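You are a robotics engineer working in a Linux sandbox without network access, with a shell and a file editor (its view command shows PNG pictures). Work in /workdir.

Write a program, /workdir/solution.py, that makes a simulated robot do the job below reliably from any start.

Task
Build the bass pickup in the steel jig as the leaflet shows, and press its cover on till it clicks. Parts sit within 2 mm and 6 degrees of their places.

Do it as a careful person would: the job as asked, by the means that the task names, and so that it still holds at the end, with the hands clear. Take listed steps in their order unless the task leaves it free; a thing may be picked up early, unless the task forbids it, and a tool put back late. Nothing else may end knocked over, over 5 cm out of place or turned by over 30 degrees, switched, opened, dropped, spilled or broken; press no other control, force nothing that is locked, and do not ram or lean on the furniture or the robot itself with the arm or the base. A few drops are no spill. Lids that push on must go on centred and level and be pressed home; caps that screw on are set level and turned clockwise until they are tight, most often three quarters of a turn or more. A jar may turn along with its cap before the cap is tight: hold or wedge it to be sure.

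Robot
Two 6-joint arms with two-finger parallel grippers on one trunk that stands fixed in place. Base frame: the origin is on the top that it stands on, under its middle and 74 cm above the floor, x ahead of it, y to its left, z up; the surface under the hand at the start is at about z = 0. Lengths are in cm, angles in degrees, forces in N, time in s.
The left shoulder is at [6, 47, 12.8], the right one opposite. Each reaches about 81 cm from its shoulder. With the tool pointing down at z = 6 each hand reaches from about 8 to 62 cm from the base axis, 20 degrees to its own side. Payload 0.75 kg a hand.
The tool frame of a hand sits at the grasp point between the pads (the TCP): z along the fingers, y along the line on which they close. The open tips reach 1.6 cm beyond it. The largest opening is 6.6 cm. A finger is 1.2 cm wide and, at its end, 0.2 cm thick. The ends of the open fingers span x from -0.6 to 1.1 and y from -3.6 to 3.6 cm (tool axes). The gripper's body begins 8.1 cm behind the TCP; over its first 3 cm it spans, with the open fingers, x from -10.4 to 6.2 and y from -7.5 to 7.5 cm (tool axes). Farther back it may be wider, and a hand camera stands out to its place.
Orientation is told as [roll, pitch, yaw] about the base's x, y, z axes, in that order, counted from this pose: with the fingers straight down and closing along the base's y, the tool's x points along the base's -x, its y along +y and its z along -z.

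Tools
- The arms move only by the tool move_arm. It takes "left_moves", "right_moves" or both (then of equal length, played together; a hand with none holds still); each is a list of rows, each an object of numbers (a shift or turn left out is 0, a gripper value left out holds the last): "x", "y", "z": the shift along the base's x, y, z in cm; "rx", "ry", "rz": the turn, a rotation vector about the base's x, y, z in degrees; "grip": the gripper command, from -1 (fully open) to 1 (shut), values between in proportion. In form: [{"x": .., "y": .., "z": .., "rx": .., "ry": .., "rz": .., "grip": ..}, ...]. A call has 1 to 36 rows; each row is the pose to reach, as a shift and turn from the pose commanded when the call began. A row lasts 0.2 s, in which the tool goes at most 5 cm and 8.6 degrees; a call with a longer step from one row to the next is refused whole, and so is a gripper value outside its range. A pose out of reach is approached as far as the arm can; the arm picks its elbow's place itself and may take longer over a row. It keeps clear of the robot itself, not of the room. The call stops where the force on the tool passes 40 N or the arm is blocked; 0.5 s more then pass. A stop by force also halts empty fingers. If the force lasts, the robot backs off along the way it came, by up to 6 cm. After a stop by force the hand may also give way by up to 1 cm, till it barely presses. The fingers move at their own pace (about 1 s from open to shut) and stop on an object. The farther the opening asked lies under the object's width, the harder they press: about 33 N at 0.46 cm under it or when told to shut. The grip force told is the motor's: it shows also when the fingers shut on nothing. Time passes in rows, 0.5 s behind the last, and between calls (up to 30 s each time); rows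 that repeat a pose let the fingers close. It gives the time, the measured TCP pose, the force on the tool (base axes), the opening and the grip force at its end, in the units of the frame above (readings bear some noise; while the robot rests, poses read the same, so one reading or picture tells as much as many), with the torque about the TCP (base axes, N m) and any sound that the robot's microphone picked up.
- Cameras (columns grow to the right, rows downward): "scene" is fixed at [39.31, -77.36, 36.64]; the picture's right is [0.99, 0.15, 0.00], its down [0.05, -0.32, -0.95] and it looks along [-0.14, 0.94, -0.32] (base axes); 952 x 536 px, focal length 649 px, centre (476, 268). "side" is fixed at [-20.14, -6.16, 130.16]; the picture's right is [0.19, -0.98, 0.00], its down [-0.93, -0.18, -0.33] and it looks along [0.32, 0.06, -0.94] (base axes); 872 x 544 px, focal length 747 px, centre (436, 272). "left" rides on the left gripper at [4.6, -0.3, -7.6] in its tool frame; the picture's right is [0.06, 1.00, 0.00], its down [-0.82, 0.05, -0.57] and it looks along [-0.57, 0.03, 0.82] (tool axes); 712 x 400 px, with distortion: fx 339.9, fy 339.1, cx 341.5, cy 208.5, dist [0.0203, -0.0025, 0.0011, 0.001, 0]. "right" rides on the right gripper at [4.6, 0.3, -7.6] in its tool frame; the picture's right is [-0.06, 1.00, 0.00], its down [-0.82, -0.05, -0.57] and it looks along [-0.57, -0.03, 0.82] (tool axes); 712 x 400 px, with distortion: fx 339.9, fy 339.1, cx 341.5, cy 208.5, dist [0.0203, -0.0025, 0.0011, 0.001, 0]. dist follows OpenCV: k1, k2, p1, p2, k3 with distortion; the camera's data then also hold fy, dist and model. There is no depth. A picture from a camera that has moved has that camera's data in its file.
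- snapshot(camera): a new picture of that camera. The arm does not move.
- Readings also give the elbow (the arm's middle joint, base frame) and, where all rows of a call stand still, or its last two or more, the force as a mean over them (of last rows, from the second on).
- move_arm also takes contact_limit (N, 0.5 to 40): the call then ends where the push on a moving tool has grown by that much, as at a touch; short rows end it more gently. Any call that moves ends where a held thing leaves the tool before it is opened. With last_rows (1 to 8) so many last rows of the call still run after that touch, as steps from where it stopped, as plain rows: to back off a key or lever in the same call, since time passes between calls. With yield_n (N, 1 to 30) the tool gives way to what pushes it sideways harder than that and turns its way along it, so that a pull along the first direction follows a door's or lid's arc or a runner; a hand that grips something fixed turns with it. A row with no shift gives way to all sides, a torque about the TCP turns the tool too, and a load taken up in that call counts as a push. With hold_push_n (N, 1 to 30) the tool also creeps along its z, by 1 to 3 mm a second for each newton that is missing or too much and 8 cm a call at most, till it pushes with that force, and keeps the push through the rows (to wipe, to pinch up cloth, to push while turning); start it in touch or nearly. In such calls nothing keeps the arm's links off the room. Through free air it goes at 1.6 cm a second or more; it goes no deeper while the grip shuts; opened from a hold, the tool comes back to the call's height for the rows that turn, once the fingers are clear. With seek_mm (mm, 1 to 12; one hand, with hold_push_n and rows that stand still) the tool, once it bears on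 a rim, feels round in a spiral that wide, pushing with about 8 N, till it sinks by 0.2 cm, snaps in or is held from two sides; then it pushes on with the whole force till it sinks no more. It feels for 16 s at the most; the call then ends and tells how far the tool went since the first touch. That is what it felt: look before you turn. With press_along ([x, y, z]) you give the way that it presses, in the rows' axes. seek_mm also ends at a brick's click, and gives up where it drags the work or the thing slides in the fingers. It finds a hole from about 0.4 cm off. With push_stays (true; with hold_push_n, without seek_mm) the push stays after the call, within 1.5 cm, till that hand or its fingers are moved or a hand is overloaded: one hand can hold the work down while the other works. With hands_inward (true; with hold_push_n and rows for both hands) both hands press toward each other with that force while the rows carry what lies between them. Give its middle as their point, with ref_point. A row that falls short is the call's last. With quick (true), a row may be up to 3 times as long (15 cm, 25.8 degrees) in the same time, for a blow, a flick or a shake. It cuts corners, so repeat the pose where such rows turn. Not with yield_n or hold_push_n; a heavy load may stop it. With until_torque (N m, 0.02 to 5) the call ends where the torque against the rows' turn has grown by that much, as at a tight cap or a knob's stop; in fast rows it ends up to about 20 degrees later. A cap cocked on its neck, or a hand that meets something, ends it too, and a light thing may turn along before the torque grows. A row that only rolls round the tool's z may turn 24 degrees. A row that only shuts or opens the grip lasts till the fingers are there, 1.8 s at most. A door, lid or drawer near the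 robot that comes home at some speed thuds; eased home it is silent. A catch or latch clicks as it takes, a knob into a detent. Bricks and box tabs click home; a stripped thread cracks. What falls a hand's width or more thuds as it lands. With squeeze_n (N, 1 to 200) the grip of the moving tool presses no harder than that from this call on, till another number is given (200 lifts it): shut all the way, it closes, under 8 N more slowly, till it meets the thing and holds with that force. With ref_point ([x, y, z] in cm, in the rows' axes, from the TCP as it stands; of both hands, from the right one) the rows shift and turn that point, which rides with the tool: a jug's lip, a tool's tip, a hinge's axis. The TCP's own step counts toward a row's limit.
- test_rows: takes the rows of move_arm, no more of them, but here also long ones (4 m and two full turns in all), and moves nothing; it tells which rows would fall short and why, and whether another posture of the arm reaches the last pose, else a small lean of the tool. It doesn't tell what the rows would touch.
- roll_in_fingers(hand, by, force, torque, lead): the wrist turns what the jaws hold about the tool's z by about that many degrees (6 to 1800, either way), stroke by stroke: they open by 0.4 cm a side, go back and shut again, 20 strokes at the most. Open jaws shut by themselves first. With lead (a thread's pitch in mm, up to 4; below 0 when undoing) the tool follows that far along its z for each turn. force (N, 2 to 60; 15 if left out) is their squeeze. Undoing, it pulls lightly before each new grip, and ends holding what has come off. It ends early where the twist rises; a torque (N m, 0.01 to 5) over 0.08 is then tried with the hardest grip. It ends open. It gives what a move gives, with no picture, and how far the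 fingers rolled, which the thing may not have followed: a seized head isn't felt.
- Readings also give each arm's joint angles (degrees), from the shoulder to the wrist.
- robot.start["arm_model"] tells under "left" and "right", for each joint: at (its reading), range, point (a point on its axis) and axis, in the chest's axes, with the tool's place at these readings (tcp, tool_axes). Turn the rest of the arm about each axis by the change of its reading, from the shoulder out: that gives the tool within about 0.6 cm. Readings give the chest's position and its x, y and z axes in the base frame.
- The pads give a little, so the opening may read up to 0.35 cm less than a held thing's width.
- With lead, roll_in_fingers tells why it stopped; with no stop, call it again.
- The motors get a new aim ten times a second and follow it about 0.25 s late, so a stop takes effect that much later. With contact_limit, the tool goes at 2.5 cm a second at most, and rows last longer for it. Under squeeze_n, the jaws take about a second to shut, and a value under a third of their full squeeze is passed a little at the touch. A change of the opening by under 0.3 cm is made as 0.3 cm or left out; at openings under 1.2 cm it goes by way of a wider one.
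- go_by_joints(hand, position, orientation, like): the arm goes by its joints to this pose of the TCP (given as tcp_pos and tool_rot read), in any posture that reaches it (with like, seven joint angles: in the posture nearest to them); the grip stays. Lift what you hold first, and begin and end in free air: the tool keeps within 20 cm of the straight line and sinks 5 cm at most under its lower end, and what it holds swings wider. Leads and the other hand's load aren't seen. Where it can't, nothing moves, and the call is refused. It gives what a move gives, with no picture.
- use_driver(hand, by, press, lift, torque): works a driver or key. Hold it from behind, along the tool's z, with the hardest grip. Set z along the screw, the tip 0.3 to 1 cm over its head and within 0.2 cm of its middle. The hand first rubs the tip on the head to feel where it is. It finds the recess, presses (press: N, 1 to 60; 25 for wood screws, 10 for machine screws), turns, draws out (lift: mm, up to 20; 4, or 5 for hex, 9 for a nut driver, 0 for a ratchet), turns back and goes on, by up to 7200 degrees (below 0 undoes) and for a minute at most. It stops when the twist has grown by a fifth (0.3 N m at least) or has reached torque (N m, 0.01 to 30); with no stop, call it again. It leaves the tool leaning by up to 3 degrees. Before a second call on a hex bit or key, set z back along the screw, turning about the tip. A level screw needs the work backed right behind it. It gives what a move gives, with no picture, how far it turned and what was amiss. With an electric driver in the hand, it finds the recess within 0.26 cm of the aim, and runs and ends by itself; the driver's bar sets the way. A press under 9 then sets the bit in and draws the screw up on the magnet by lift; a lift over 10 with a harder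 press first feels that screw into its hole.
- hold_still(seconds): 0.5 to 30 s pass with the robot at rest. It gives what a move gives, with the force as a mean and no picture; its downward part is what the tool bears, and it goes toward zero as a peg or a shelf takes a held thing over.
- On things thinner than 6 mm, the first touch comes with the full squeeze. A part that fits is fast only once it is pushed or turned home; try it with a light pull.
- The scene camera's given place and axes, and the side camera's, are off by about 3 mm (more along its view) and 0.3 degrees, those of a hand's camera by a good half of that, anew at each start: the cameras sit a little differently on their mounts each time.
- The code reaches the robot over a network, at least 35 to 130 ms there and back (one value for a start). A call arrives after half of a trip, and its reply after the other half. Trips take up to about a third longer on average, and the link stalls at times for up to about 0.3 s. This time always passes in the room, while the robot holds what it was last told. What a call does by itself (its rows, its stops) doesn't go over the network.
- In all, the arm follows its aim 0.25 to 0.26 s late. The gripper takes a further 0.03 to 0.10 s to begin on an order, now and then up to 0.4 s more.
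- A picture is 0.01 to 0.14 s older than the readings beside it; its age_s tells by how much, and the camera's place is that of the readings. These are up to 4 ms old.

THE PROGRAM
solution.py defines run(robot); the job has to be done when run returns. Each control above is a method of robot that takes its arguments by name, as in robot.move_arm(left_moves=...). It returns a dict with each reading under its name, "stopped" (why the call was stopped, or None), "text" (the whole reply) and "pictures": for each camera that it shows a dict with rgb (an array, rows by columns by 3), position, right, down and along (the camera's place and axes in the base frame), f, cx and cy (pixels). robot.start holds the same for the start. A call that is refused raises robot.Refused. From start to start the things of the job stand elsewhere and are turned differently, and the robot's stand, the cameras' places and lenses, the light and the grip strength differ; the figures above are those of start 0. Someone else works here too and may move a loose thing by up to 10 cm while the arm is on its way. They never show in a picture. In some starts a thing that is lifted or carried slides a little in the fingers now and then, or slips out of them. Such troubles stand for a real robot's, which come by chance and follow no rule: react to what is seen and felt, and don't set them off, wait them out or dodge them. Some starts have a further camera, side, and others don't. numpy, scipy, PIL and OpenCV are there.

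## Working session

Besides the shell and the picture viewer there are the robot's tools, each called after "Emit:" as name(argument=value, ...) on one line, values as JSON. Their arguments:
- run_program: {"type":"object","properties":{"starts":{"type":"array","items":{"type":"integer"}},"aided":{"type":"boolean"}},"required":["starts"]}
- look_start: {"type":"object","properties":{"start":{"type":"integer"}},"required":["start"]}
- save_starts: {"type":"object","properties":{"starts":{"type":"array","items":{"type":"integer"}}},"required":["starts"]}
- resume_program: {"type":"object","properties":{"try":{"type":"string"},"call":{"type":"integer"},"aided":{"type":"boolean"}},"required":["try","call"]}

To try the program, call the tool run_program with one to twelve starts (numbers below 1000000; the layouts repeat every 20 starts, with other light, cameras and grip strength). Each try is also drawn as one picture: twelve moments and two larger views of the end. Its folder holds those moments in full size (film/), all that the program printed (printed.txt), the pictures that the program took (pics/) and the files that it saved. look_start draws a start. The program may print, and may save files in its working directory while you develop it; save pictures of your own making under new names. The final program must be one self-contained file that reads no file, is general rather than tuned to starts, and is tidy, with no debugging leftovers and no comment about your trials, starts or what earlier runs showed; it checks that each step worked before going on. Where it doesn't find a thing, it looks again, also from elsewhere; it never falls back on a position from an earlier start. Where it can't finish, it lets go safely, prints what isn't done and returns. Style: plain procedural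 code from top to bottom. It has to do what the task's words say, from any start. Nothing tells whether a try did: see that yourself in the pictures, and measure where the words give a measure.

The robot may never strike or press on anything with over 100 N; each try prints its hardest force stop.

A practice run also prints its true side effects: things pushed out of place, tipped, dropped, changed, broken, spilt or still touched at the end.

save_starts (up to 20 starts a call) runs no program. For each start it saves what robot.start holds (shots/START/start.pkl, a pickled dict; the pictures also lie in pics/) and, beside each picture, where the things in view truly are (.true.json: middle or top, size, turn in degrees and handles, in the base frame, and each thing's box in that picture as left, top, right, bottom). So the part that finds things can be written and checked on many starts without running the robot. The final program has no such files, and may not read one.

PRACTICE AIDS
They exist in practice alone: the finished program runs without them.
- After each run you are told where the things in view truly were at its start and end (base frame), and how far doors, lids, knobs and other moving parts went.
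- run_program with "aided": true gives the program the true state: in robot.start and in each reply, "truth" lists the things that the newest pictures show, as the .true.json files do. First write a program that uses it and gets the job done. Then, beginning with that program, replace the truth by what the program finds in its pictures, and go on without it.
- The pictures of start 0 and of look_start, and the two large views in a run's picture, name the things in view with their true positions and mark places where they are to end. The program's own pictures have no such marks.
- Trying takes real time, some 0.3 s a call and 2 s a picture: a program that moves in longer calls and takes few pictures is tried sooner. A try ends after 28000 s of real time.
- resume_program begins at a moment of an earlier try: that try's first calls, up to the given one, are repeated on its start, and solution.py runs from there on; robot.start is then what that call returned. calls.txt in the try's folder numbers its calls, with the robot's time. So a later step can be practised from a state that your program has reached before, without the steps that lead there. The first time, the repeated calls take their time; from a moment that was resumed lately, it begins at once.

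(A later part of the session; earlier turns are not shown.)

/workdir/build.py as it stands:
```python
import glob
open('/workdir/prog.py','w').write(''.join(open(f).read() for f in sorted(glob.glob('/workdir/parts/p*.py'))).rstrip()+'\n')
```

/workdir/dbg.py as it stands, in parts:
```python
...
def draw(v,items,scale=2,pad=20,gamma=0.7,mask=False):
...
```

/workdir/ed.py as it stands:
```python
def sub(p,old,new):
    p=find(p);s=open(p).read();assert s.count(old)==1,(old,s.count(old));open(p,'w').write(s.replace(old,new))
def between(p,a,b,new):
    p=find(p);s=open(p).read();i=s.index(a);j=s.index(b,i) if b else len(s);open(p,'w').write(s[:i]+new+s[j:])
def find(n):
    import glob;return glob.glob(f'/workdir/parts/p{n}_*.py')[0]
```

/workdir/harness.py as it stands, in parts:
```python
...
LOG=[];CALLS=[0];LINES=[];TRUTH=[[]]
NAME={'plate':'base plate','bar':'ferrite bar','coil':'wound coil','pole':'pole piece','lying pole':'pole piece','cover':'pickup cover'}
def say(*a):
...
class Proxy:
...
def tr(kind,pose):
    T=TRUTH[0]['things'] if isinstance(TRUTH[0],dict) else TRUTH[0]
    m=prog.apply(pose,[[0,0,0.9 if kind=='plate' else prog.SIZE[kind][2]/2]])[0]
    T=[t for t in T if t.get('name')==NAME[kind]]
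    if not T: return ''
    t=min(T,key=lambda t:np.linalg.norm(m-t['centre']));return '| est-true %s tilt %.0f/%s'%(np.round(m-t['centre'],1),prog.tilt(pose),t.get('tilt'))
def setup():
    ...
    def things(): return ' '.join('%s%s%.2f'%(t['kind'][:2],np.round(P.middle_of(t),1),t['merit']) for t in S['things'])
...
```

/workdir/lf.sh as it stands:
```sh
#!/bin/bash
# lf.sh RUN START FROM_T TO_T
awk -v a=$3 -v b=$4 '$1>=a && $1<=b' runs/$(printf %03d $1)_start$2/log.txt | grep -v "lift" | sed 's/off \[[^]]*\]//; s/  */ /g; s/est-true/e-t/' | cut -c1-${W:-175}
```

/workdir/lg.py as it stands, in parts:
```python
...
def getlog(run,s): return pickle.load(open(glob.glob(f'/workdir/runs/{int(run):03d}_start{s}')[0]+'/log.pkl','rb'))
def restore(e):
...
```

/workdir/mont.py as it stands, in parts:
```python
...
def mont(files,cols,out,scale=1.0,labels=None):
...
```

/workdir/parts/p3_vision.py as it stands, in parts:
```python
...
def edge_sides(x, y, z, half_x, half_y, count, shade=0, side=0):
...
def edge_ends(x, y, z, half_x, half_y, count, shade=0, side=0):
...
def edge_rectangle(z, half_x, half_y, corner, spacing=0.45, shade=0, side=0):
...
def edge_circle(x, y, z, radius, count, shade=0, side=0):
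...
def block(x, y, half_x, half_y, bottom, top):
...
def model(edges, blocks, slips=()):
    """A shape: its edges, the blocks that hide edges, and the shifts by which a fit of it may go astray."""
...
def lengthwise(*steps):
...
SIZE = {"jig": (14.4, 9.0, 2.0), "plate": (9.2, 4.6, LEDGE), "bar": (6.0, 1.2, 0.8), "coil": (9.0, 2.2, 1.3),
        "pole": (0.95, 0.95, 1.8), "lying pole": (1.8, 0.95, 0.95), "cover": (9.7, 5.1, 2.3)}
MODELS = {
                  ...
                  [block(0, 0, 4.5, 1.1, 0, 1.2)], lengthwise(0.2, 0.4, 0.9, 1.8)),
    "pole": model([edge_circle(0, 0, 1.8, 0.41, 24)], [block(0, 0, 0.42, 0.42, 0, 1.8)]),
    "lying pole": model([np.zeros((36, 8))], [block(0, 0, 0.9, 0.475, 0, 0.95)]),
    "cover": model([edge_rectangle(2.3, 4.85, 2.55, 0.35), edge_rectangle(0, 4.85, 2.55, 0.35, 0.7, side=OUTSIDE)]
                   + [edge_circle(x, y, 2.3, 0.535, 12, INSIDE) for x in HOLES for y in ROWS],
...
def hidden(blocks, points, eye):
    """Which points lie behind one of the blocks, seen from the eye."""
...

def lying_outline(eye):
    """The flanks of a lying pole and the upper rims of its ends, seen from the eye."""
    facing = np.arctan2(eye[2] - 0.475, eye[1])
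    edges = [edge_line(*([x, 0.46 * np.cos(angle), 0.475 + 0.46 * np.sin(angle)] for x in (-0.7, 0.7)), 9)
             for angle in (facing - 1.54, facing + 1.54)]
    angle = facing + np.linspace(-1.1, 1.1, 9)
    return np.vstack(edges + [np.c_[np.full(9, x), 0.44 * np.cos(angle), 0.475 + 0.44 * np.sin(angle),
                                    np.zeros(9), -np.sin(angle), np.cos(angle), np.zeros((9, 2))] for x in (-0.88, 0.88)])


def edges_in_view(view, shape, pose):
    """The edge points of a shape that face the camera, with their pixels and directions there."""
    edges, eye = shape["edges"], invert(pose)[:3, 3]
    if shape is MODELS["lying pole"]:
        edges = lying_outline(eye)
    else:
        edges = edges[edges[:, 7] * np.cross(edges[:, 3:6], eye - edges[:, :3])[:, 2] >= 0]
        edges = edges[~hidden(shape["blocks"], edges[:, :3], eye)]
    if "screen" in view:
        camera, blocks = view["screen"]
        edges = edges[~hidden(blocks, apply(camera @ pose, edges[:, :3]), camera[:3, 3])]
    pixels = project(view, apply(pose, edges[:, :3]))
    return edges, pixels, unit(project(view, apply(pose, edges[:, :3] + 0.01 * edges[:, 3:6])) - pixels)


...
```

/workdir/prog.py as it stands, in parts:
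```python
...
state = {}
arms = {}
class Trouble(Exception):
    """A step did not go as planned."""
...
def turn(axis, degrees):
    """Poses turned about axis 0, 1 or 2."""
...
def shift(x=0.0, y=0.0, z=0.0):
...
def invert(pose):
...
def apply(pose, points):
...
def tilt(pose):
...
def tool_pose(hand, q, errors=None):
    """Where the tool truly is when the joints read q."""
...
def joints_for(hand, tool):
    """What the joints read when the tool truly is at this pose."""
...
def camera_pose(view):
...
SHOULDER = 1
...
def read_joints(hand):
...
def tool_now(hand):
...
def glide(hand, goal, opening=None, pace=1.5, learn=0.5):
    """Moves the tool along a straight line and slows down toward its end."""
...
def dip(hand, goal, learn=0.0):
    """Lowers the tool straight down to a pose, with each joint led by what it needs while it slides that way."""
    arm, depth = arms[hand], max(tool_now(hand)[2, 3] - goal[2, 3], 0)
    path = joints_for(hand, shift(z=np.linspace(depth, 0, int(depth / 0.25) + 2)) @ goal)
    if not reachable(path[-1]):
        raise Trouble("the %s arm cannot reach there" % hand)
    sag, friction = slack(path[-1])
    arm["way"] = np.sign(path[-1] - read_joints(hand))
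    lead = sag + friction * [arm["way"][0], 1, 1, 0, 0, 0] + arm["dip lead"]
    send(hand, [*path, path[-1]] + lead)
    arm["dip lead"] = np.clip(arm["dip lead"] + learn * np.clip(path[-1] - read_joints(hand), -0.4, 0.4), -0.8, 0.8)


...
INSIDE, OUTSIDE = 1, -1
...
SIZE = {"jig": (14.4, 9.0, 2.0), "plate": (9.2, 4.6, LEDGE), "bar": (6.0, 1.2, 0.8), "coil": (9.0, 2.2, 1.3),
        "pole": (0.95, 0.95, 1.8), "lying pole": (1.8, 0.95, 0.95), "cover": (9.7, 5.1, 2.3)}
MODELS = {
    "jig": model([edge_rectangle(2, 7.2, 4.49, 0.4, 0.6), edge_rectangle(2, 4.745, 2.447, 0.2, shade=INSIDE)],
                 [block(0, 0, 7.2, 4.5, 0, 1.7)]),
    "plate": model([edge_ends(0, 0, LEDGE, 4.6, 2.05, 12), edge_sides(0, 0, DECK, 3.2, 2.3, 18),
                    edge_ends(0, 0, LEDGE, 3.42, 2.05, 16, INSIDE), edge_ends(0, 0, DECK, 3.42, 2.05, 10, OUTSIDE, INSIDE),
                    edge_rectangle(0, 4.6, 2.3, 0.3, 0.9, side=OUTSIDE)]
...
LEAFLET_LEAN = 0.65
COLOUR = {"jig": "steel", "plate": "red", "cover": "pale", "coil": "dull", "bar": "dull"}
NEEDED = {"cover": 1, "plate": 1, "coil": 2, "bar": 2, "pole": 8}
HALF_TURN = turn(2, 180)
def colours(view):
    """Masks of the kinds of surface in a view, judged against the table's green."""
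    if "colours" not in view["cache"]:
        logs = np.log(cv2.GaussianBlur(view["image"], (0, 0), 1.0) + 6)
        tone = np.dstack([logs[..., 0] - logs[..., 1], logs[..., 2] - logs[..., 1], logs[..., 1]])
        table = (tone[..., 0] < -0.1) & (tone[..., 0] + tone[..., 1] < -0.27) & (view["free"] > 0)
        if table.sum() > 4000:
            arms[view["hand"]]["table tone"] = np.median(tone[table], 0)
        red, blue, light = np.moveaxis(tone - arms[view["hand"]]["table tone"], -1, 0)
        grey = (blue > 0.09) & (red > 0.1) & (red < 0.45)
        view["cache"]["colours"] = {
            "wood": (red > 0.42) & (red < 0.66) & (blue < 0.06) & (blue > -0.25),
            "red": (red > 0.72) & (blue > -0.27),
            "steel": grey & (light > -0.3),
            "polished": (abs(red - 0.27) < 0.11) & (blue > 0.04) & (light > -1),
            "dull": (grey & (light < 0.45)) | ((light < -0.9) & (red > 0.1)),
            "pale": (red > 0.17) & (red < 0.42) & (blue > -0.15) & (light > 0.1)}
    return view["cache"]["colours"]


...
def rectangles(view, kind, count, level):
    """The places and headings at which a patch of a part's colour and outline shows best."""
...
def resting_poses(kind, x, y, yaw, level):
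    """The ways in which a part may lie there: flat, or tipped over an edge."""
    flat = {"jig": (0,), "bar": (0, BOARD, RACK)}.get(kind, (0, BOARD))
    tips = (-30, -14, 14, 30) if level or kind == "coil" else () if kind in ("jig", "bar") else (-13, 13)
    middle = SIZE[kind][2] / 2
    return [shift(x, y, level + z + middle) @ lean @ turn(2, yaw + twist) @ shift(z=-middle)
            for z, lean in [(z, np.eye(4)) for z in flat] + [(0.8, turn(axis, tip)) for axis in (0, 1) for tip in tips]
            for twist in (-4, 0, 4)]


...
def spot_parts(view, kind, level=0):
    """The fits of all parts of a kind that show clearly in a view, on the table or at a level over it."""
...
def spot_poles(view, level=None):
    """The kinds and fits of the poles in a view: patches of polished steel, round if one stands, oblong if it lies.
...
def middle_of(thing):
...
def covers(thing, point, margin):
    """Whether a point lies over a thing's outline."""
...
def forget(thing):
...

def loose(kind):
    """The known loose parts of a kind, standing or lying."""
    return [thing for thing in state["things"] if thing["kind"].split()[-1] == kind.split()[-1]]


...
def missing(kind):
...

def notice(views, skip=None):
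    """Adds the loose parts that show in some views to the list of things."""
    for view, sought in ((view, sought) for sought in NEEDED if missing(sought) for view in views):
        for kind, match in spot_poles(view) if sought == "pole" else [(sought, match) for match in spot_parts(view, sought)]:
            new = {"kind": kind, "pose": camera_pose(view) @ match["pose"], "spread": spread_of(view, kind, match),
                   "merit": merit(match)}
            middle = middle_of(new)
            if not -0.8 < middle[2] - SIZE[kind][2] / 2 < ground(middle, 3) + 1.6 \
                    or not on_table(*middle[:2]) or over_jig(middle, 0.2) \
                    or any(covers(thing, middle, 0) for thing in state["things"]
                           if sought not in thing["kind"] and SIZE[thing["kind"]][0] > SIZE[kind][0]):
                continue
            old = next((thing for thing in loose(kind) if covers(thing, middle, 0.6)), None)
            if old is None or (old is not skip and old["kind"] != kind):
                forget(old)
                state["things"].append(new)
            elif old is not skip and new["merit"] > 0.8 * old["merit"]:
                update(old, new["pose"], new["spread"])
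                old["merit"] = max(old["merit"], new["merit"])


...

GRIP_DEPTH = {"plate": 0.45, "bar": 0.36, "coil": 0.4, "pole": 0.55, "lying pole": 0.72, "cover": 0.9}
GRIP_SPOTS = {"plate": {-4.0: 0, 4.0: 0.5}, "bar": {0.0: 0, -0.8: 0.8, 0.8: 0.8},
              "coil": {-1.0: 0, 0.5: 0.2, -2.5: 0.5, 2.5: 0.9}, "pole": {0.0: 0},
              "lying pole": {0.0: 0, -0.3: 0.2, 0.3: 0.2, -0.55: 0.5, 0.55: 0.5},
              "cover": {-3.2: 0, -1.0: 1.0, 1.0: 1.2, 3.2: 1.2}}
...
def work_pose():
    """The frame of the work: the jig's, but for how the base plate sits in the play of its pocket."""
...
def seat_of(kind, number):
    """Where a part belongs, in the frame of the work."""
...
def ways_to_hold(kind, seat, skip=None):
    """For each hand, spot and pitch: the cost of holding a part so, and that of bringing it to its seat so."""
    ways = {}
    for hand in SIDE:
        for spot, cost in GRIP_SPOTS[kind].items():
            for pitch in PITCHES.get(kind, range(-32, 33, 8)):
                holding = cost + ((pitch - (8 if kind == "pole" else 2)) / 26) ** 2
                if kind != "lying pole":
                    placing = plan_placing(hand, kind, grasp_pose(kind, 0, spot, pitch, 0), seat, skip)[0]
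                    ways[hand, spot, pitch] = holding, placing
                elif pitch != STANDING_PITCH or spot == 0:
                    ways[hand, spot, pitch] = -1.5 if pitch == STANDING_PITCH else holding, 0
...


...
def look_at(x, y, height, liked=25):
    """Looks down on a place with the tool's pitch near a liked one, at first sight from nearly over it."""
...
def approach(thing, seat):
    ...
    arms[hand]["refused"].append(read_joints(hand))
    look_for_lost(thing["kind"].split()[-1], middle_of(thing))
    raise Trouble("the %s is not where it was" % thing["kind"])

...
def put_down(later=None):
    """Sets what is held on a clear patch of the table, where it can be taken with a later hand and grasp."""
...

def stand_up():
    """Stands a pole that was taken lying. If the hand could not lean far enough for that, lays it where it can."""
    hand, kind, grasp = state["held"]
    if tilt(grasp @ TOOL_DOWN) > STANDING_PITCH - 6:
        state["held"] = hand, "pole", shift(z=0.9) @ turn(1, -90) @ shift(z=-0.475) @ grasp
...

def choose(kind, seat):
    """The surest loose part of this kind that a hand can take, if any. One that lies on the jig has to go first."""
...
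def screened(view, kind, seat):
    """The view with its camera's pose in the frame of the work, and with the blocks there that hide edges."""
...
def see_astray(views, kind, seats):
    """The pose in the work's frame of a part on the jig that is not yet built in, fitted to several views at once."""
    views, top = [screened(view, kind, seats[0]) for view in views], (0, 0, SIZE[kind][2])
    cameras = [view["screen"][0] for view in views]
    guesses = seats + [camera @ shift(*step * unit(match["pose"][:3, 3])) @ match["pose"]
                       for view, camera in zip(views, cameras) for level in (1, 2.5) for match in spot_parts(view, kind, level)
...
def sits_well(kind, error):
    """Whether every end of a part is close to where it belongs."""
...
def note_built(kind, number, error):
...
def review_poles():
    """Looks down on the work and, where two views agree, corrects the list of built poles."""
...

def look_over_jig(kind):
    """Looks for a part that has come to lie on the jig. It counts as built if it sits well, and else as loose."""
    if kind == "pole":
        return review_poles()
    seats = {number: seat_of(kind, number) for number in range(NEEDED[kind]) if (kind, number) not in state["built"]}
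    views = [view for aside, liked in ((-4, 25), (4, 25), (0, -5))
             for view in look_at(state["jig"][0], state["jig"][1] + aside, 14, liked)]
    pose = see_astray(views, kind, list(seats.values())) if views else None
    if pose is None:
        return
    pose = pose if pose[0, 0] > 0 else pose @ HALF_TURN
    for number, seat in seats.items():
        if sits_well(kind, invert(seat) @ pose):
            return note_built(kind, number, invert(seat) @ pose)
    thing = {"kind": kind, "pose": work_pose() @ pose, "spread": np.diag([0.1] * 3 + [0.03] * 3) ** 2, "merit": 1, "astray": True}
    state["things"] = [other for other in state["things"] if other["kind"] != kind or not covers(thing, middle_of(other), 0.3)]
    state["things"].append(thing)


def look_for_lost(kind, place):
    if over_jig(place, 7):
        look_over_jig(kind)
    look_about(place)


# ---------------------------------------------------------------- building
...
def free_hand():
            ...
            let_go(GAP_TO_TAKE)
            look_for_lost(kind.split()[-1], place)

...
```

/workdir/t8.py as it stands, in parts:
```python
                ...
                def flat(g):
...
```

```bash
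cd /workdir; sed -n '/left the tool/,$p' runs/043_start0/log.txt | sed 's/  */ /g; s/array//g' | cut -c1-330 | head -14; echo; tac runs/043_start7/log.txt | sed '/INJECTED/q' | tac | sed 's/  */ /g; s/array//g' | cut -c1-200 | head -8; python3 - <<'E'
from lg import *
L=getlog(43,0)
T=L[-1]['truth'];T=T['things'] if isinstance(T,dict) else T
print([t for t in T if t['name']=='wound coil'])
E
```

```text
 461 #224 v74 REPLY move_arm stopped in row 11 (left hand): the held thing left the tool; the commanded pose is now the measured one None
 467 #226 v74 TROUBLE in send the left arm was stopped: stopped in row 11 (left hand): the held thing left the tool; the commanded pose is now the measured one
 479 #233 v76 looked about [28.9 21.54 13.63] co[42.4 -8.5 2.1]0.95 co[37.3 13.8 1.3]0.88 po[ 16.4 -24.6 0.9]0.91 po[ 16.9 -20.7 0.9]0.91 po[ 18.1 -32.3 0.9]0.91 po[ 33.6 -13.7 1.8]0.94 po[ 42.1 -15.5 1.8]0.93 po[ 34. -25.8 1.6]0.93 po[ 34.9 -20.4 1.8]0.93 po[ 40.5 -21.9 1.8]0.91
 479 #233 v76 PART coil 0
 490 #237 v77 again 0.05 coil [37.3 13.84 1.3 ] sh 0.79/137 | est-true [-0.2 0. 0.2] tilt 20/21
 495 #239 v78 again 0.05 coil [37.35 13.83 1.29] sh 0.86/129 | est-true [-0.1 0. 0.2] tilt 20/21
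 502 #243 v78 settle mm [0.1 0.6 0.7] [0.1 0.2 0.1]
 504 #244 v78 picked left w 2.14 pinch [-0.99 0. 0.86] axis [-0. 0. -1.] q [ 50. 39. 71. -9. 86. -124.]
 511 #247 v79 held mm [ 0.1 -0.1 -1. ] deg [-0.7 2.2 -0.4] sh 0.83/118 pinch [-1.03 -0. 0.92] w 2.14
 511 #247 v79 aim side 0.28 h 1.44 work [-0.1 -0.4 0.3] off [-0.5 -0.4] sh 0.93/95 | est-true [-0.2 0.1 0.1] tilt 3/3 F [1.9, -3.1, -0.8]
 513 #249 v80 held mm [0.1 0.1 0.5] deg [ 0.3 -1. 0. ] sh 0.96/118 pinch [-1.03 -0.01 0.89] w 2.14
 513 #249 v80 aim side 0.08 h 0.02 work [ 0.4 -0. 0.3] off [0. 0.1] sh 0.86/73 | est-true [-0.2 0.1 0.2] tilt 0/0 F [6.8, -14.0, 4.1]
 513 #249 v80 lift 0.00
 515 #251 v81 held mm [-0.2 0.1 0.1] deg [0.3 0.5 0. ] sh 0.92/118 pinch [-1.02 -0.01 0.87] w 2.14

 553 #276 v85 INJECTED coil back 1.0
 553 #276 v85 TROUBLE in insert dropped the coil
 567 #285 v88 astray coil None sh 0.85/96 
 567 #285 v88 over jig coil [] [0]
 580 #289 v90 looked about [31.47 8.21 7.73] co[35. -8.7 2.3]0.95 po[ 24.9 -11. 1.8]0.95 po[ 26.1 -19.8 1.8]0.93 po[ 14.2 -17.5 0.9]0.89 ly[ 17.8 -17.8 0.5]0.95 po[ 27.6 -16.6 1.8]0.94 po[19.6 -8. 1.8
 580 #289 v90 PART coil 1
 589 #295 v93 astray coil None sh 0.84/98 
 589 #295 v93 over jig coil [] [0]
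[{'name': 'wound coil', 'centre': [28.8, 3.0, 3.5], 'size': [9.0, 2.2, 1.3], 'yaw': 90.0, 'tilt': 0, 'foot_top_z': [2.8, 4.1]}, {'name': 'wound coil', 'centre': [31.3, 23.8, 2.0], 'size': [9.0, 2.2, 1.3], 'yaw': -113.0, 'tilt': 90, 'foot_top_z': [0.9, 3.1]}]
```

```bash
cd /workdir; python3 - <<'E'
from lg import *
P=prog
L=getlog(43,0)
for k in (79,80,81,82):
    restore(L[k]);a=P.arms['left']
    print(k,P.tool_pose('left',L[k]['q'])[:3,3],L[k]['q'],'cmd-q',a['command']-L[k]['q'],a['dip lead'])
E
./lf.sh 43 0 513 525;  python3 lg.py 43 0 1.1 75 76; cp tmp/v.png tmp/a.png; python3 cr.py 500 7 43:7:86,87,88; python3 - <<'E'
import cv2,numpy as np
a=cv2.imread('/workdir/tmp/a.png');b=cv2.imread('/workdir/tmp/v.png');w=max(a.shape[1],b.shape[1])
f=lambda i:np.pad(i,((0,0),(0,w-i.shape[1]),(0,0)))
cv2.imwrite('/workdir/tmp/v.png',np.vstack([f(a),f(b)]))
E
```

```text
79 [28.79  3.87  6.94] [ 60.54  30.23  76.74   3.51  74.04 -31.99] cmd-q [ 0.15 -1.44 -0.22  0.1   0.11  0.14] [ 0.06 -0.16  0.33 -0.11 -0.2   0.13]
80 [28.57  3.9   5.45] [ 60.49  29.98  80.18   4.15  69.39 -31.82] cmd-q [-0.12 -1.72  0.16  0.27 -0.25 -0.08] [ 0.02 -0.28  0.36  0.   -0.21  0.06]
81 [28.58  3.88  5.43] [ 60.44  29.78  80.55   4.29  68.83 -31.96] cmd-q [ 0.22 -0.55  0.05 -0.28 -0.1   0.17] [ 0.02 -0.28  0.36  0.   -0.21  0.06]
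82 [28.46  4.01  8.62] [ 60.61  27.77  77.55   3.99  74.3  -31.42] cmd-q [-0.01 -1.28 -0.45 -0.07 -0.11 -0.26] [ 0.02 -0.28  0.36  0.   -0.21  0.06]
 513 #249 v80 held mm [0.1 0.1 0.5] deg [ 0.3 -1. 0. ] sh 0.96/118 pinch [-1.03 -0.01 0.89] w 2.14
 513 #249 v80 aim side 0.08 h 0.02 work [ 0.4 -0. 0.3] sh 0.86/73 | e-t [-0.2 0.1 0.2] tilt 0/0 F [6.8, -14.0, 4.1]
 515 #251 v81 held mm [-0.2 0.1 0.1] deg [0.3 0.5 0. ] sh 0.92/118 pinch [-1.02 -0.01 0.87] w 2.14
 515 #251 v81 aim side 0.09 h 0.03 work [-0. -0.4 0.3] sh 0.87/110 | e-t [-0.2 0.2 0.2] tilt 0/0 F [5.2, -9.9, 11.8]
 515 #251 v81 lowered True 0.20
 521 #255 v82 seated coil mm [0.5 0. 0.1] deg [ 0. -0.1 -0.1] sh 0.84/236 | e-t [-0.3 0.1 0.1] tilt 0/0
 521 #255 v82 PART coil 1
```

View /workdir/tmp/v.png

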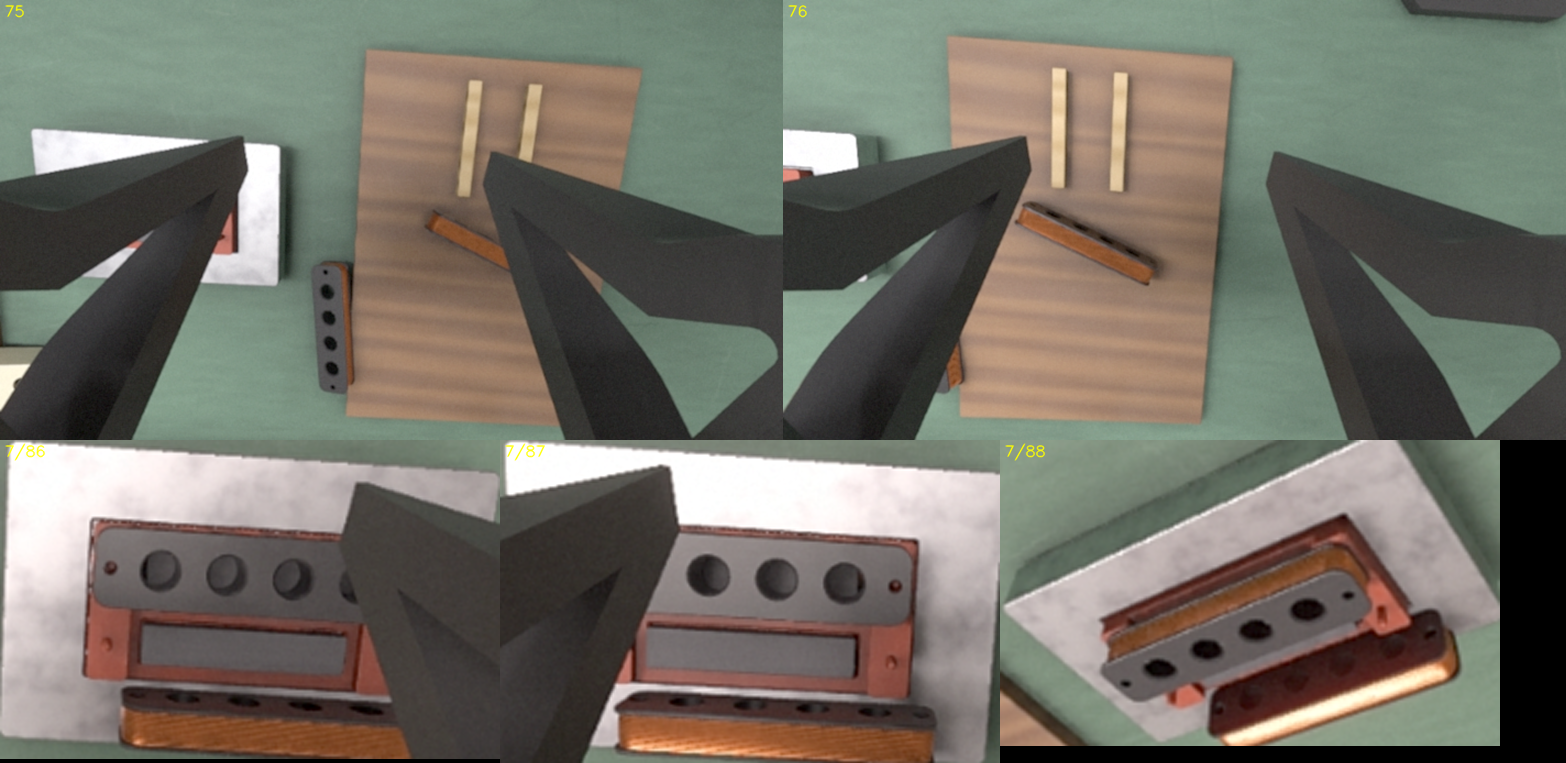

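```bash
cd /workdir; cat > e6.py <<'E'
from ed import *
sub(2,'''    arm, depth = arms[hand], max(tool_now(hand)[2, 3] - goal[2, 3], 0)
''','''    if joints_for(hand, goal)[SHOULDER] < read_joints(hand)[SHOULDER] - 0.15:
        glide(hand, shift(z=0.6) @ goal)
    arm, depth = arms[hand], max(tool_now(hand)[2, 3] - goal[2, 3], 0)
''')
sub(3,'''        "pole": (0.95, 0.95, 1.8), "lying pole": (1.8, 0.95, 0.95), "cover": (9.7, 5.1, 2.3)}''',
'''        "upright coil": (9.0, 1.3, 2.2), "pole": (0.95, 0.95, 1.8), "lying pole": (1.8, 0.95, 0.95),
        "cover": (9.7, 5.1, 2.3)}''')
sub(3,'''    "pole": model([edge_circle(0, 0, 1.8, 0.41, 24)], [block(0, 0, 0.42, 0.42, 0, 1.8)]),
    "lying pole": model([np.zeros((36, 8))], [block(0, 0, 0.9, 0.475, 0, 0.95)]),
''','''    "upright coil": model([edge_sides(0, 0, 2.2, 3.9, 0.65, 14, side=INSIDE), edge_sides(0, 0, 2.2, 3.9, 0.5, 14, OUTSIDE),
                           edge_ends(0, 0, 1.85, 4.3, 0.45, 6), edge_sides(0, 0, 0, 3.9, 0.65, 14, side=OUTSIDE)],
                          [block(0, 0, 4.2, 0.65, 0, 2.1)], lengthwise(0.3, 0.6, 1.0)),
    "pole": model([edge_circle(0, 0, 1.8, 0.41, 24)], [block(0, 0, 0.42, 0.42, 0, 1.8)]),
    "lying pole": model([edge_rectangle(0.475, 0.9, 0.475, 0.1)], [block(0, 0, 0.9, 0.475, 0, 0.95)]),
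''')
between(3,'def lying_outline','def edges_in_view','')
sub(3,'''    if shape is MODELS["lying pole"]:
        edges = lying_outline(eye)
    else:
        edges = edges[edges[:, 7] * np.cross(edges[:, 3:6], eye - edges[:, :3])[:, 2] >= 0]
        edges = edges[~hidden(shape["blocks"], edges[:, :3], eye)]
''','''    edges = edges[edges[:, 7] * np.cross(edges[:, 3:6], eye - edges[:, :3])[:, 2] >= 0]
    edges = edges[~hidden(shape["blocks"], edges[:, :3], eye)]
''')
sub(4,'"coil": "dull", "bar": "dull"}','"coil": "dull", "bar": "dull", "upright coil": "copper"}')
sub(4,'''            "steel": grey''','''            "copper": (red > 0.6) & (blue < -0.2),
            "steel": grey''')
sub(4,'''() if kind in ("jig", "bar") else (-13, 13)''','''(-13, 13) if kind in ("plate", "cover") else ()''')
sub(4,'''def loose(kind):
    """The known loose parts of a kind, standing or lying."""
    return [thing for thing in state["things"] if thing["kind"].split()[-1] == kind.split()[-1]]
''','''def part_of(kind):
    """The kind of part, whichever way up it is."""
    return kind.split()[-1]


def loose(kind):
    return [thing for thing in state["things"] if part_of(thing["kind"]) == part_of(kind)]
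''')
between(4,'def notice(views','            new = {"kind"','''def is_sought(kind):
    """Whether to look for this kind of part. A coil is taken to stand on its edge only if one is lacking."""
    return missing("coil") > len(loose(kind)) if kind == "upright coil" else missing(kind)


def notice(views, skip=None):
    """Adds the loose parts that show in some views to the list of things."""
    for view, sought in ((view, sought) for sought in (*NEEDED, "upright coil") if is_sought(sought) for view in views):
        for kind, match in spot_poles(view) if sought == "pole" else [(sought, match) for match in spot_parts(view, sought)]:
''')
sub(5,'"coil": 0.4, "pole": 0.55,','"coil": 0.4, "upright coil": 0.5, "pole": 0.55,')
sub(5,'''2.5: 0.9}, "pole": {0.0: 0},
''','''2.5: 0.9}, "upright coil": {0.0: 0, -2.0: 0.3, 2.0: 0.3},
              "pole": {0.0: 0},
''')
sub(5,'''                if kind != "lying pole":
''','''                if kind in NEEDED:
''')
sub(7,'''look_for_lost(thing["kind"].split()[-1], middle_of(thing))''','''look_for_lost(part_of(thing["kind"]), middle_of(thing))''')
sub(7,'''look_for_lost(kind.split()[-1], place)''','''look_for_lost(part_of(kind), place)''')
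sub(7,'''def choose(kind, seat):''','''def tip_over():
    """Sets a coil that was taken on its edge down at a slant, so that it falls flat."""
    hand, kind, grasp = state["held"]
    state["held"] = hand, kind, shift(y=-SIZE[kind][2] / 2) @ turn(0, -45) @ shift(y=-SIZE[kind][1] / 2) @ grasp
    put_down()
    state["things"][-1]["kind"] = part_of(kind)


def choose(kind, seat):''')
sub(7,'''        stand_up()
    elif''','''        stand_up()
    elif thing["kind"] == "upright coil":
        tip_over()
    elif''')
sub(7,'''    views, top = [screened(view, kind, seats[0]) for view in views], (0, 0, SIZE[kind][2])
    cameras = [view["screen"][0] for view in views]
''','''    cameras, top = [view["screen"][0] for view in views], (0, 0, SIZE[kind][2])
''')
between(7,'def look_over_jig','def look_for_lost','''def look_over_jig(kind):
    """Looks for a part that has come to lie on the jig. It counts as built if it sits well, and else as loose."""
    if kind == "pole":
        return review_poles()
    seats = {number: seat_of(kind, number) for number in range(NEEDED[kind]) if (kind, number) not in state["built"]}
    views = [screened(view, kind, seats[min(seats)]) for aside, liked in ((-4, 25), (4, 25), (0, -5))
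             for view in look_at(state["jig"][0], state["jig"][1] + aside, 14, liked)]
    pose = see_astray(views, kind, list(seats.values()))
    if pose is None and kind == "coil":
        kind, seats = "upright coil", {}
        pose = see_astray(views, kind, [])
    if pose is None:
        return
    pose = pose if pose[0, 0] > 0 else pose @ HALF_TURN
    for number, seat in seats.items():
        if sits_well(kind, invert(seat) @ pose):
            return note_built(kind, number, invert(seat) @ pose)
    thing = {"kind": kind, "pose": work_pose() @ pose, "spread": np.diag([0.1] * 3 + [0.03] * 3) ** 2, "merit": 1, "astray": True}
    for twin in loose(kind):
        if covers(thing, middle_of(twin), 0.3):
            forget(twin)
    state["things"].append(thing)


''')
sub(7,'''    if pose is None and kind == "coil":''','''    if pose is None and kind == "coil":''')
sub(7,'''    pose = see_astray(views, kind, list(seats.values()))
''','''    if not views:
        raise Trouble("neither camera can get over the jig")
    pose = see_astray(views, kind, list(seats.values()))
''')
E
python3 e6.py; python3 build.py; sed -i "s/'coil':'wound coil',/'coil':'wound coil','upright coil':'wound coil',/" harness.py
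cat > t59.py <<'E'
from lg import *
P=prog;S=P.state
ims=[]
for s,ks in ((0,(75,76)),(7,(86,87,88))):
    L=getlog(43,s)
    for k in ks:
        v=view(L[k]);it=[]
        for lv in ((0,) if s==0 else (1,2.5)):
            print(s,k,P.rectangles(v,'upright coil',2,lv))
            for m in P.spot_parts(v,'upright coil',lv):
                w=P.camera_pose(v)@m['pose'];print(s,k,lv,P.apply(w,[[0,0,1.1]]),'tilt %.0f'%P.tilt(w),'%.2f/%d'%(m['share'],m['count']));it.append((P.MODELS['upright coil'],m['pose']))
        if it: ims.append(draw(v,it[:1],4))
        else: ims.append(cv2.resize(P.colours(v)['copper'].astype(np.uint8)[...,None].repeat(3,2)*255,None,fx=.7,fy=.7))
    if s==7:
        vs=[P.screened(view(L[k]),'coil',P.seat_of('coil',1)) for k in ks];r=P.see_astray(vs,'upright coil',[]);print(None if r is None else (P.apply(P.work_pose()@r,[[0,0,1.1]]),P.tilt(r)),S['jig'])
mont(ims,3,'tmp/v.png',1,range(9))
E
python3 t59.py
```

```text
0 75 []
0 76 [(np.float64(31.25), np.float64(23.75), np.float64(67.5))]
7 86 [(np.float64(33.0), np.float64(9.0), np.float64(90.0))]
7 86 1 [[32.93  8.9   2.69]] tilt 3 0.98/61
7 86 [(np.float64(32.25), np.float64(9.0), np.float64(90.0))]
7 86 2.5 [[32.56  9.12  3.56]] tilt 5 0.95/57
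7 87 [(np.float64(33.0), np.float64(9.0), np.float64(90.0))]
7 87 1 [[32.83  9.07  2.85]] tilt 1 0.93/68
7 87 [(np.float64(32.5), np.float64(9.5), np.float64(90.0))]
7 87 2.5 [[32.18  9.37  4.56]] tilt 2 0.91/68
7 88 []
7 88 []
(array([[32.54,  8.9 ,  3.22]]), np.float64(5.557133066838313)) [29.44  8.   89.26]
```

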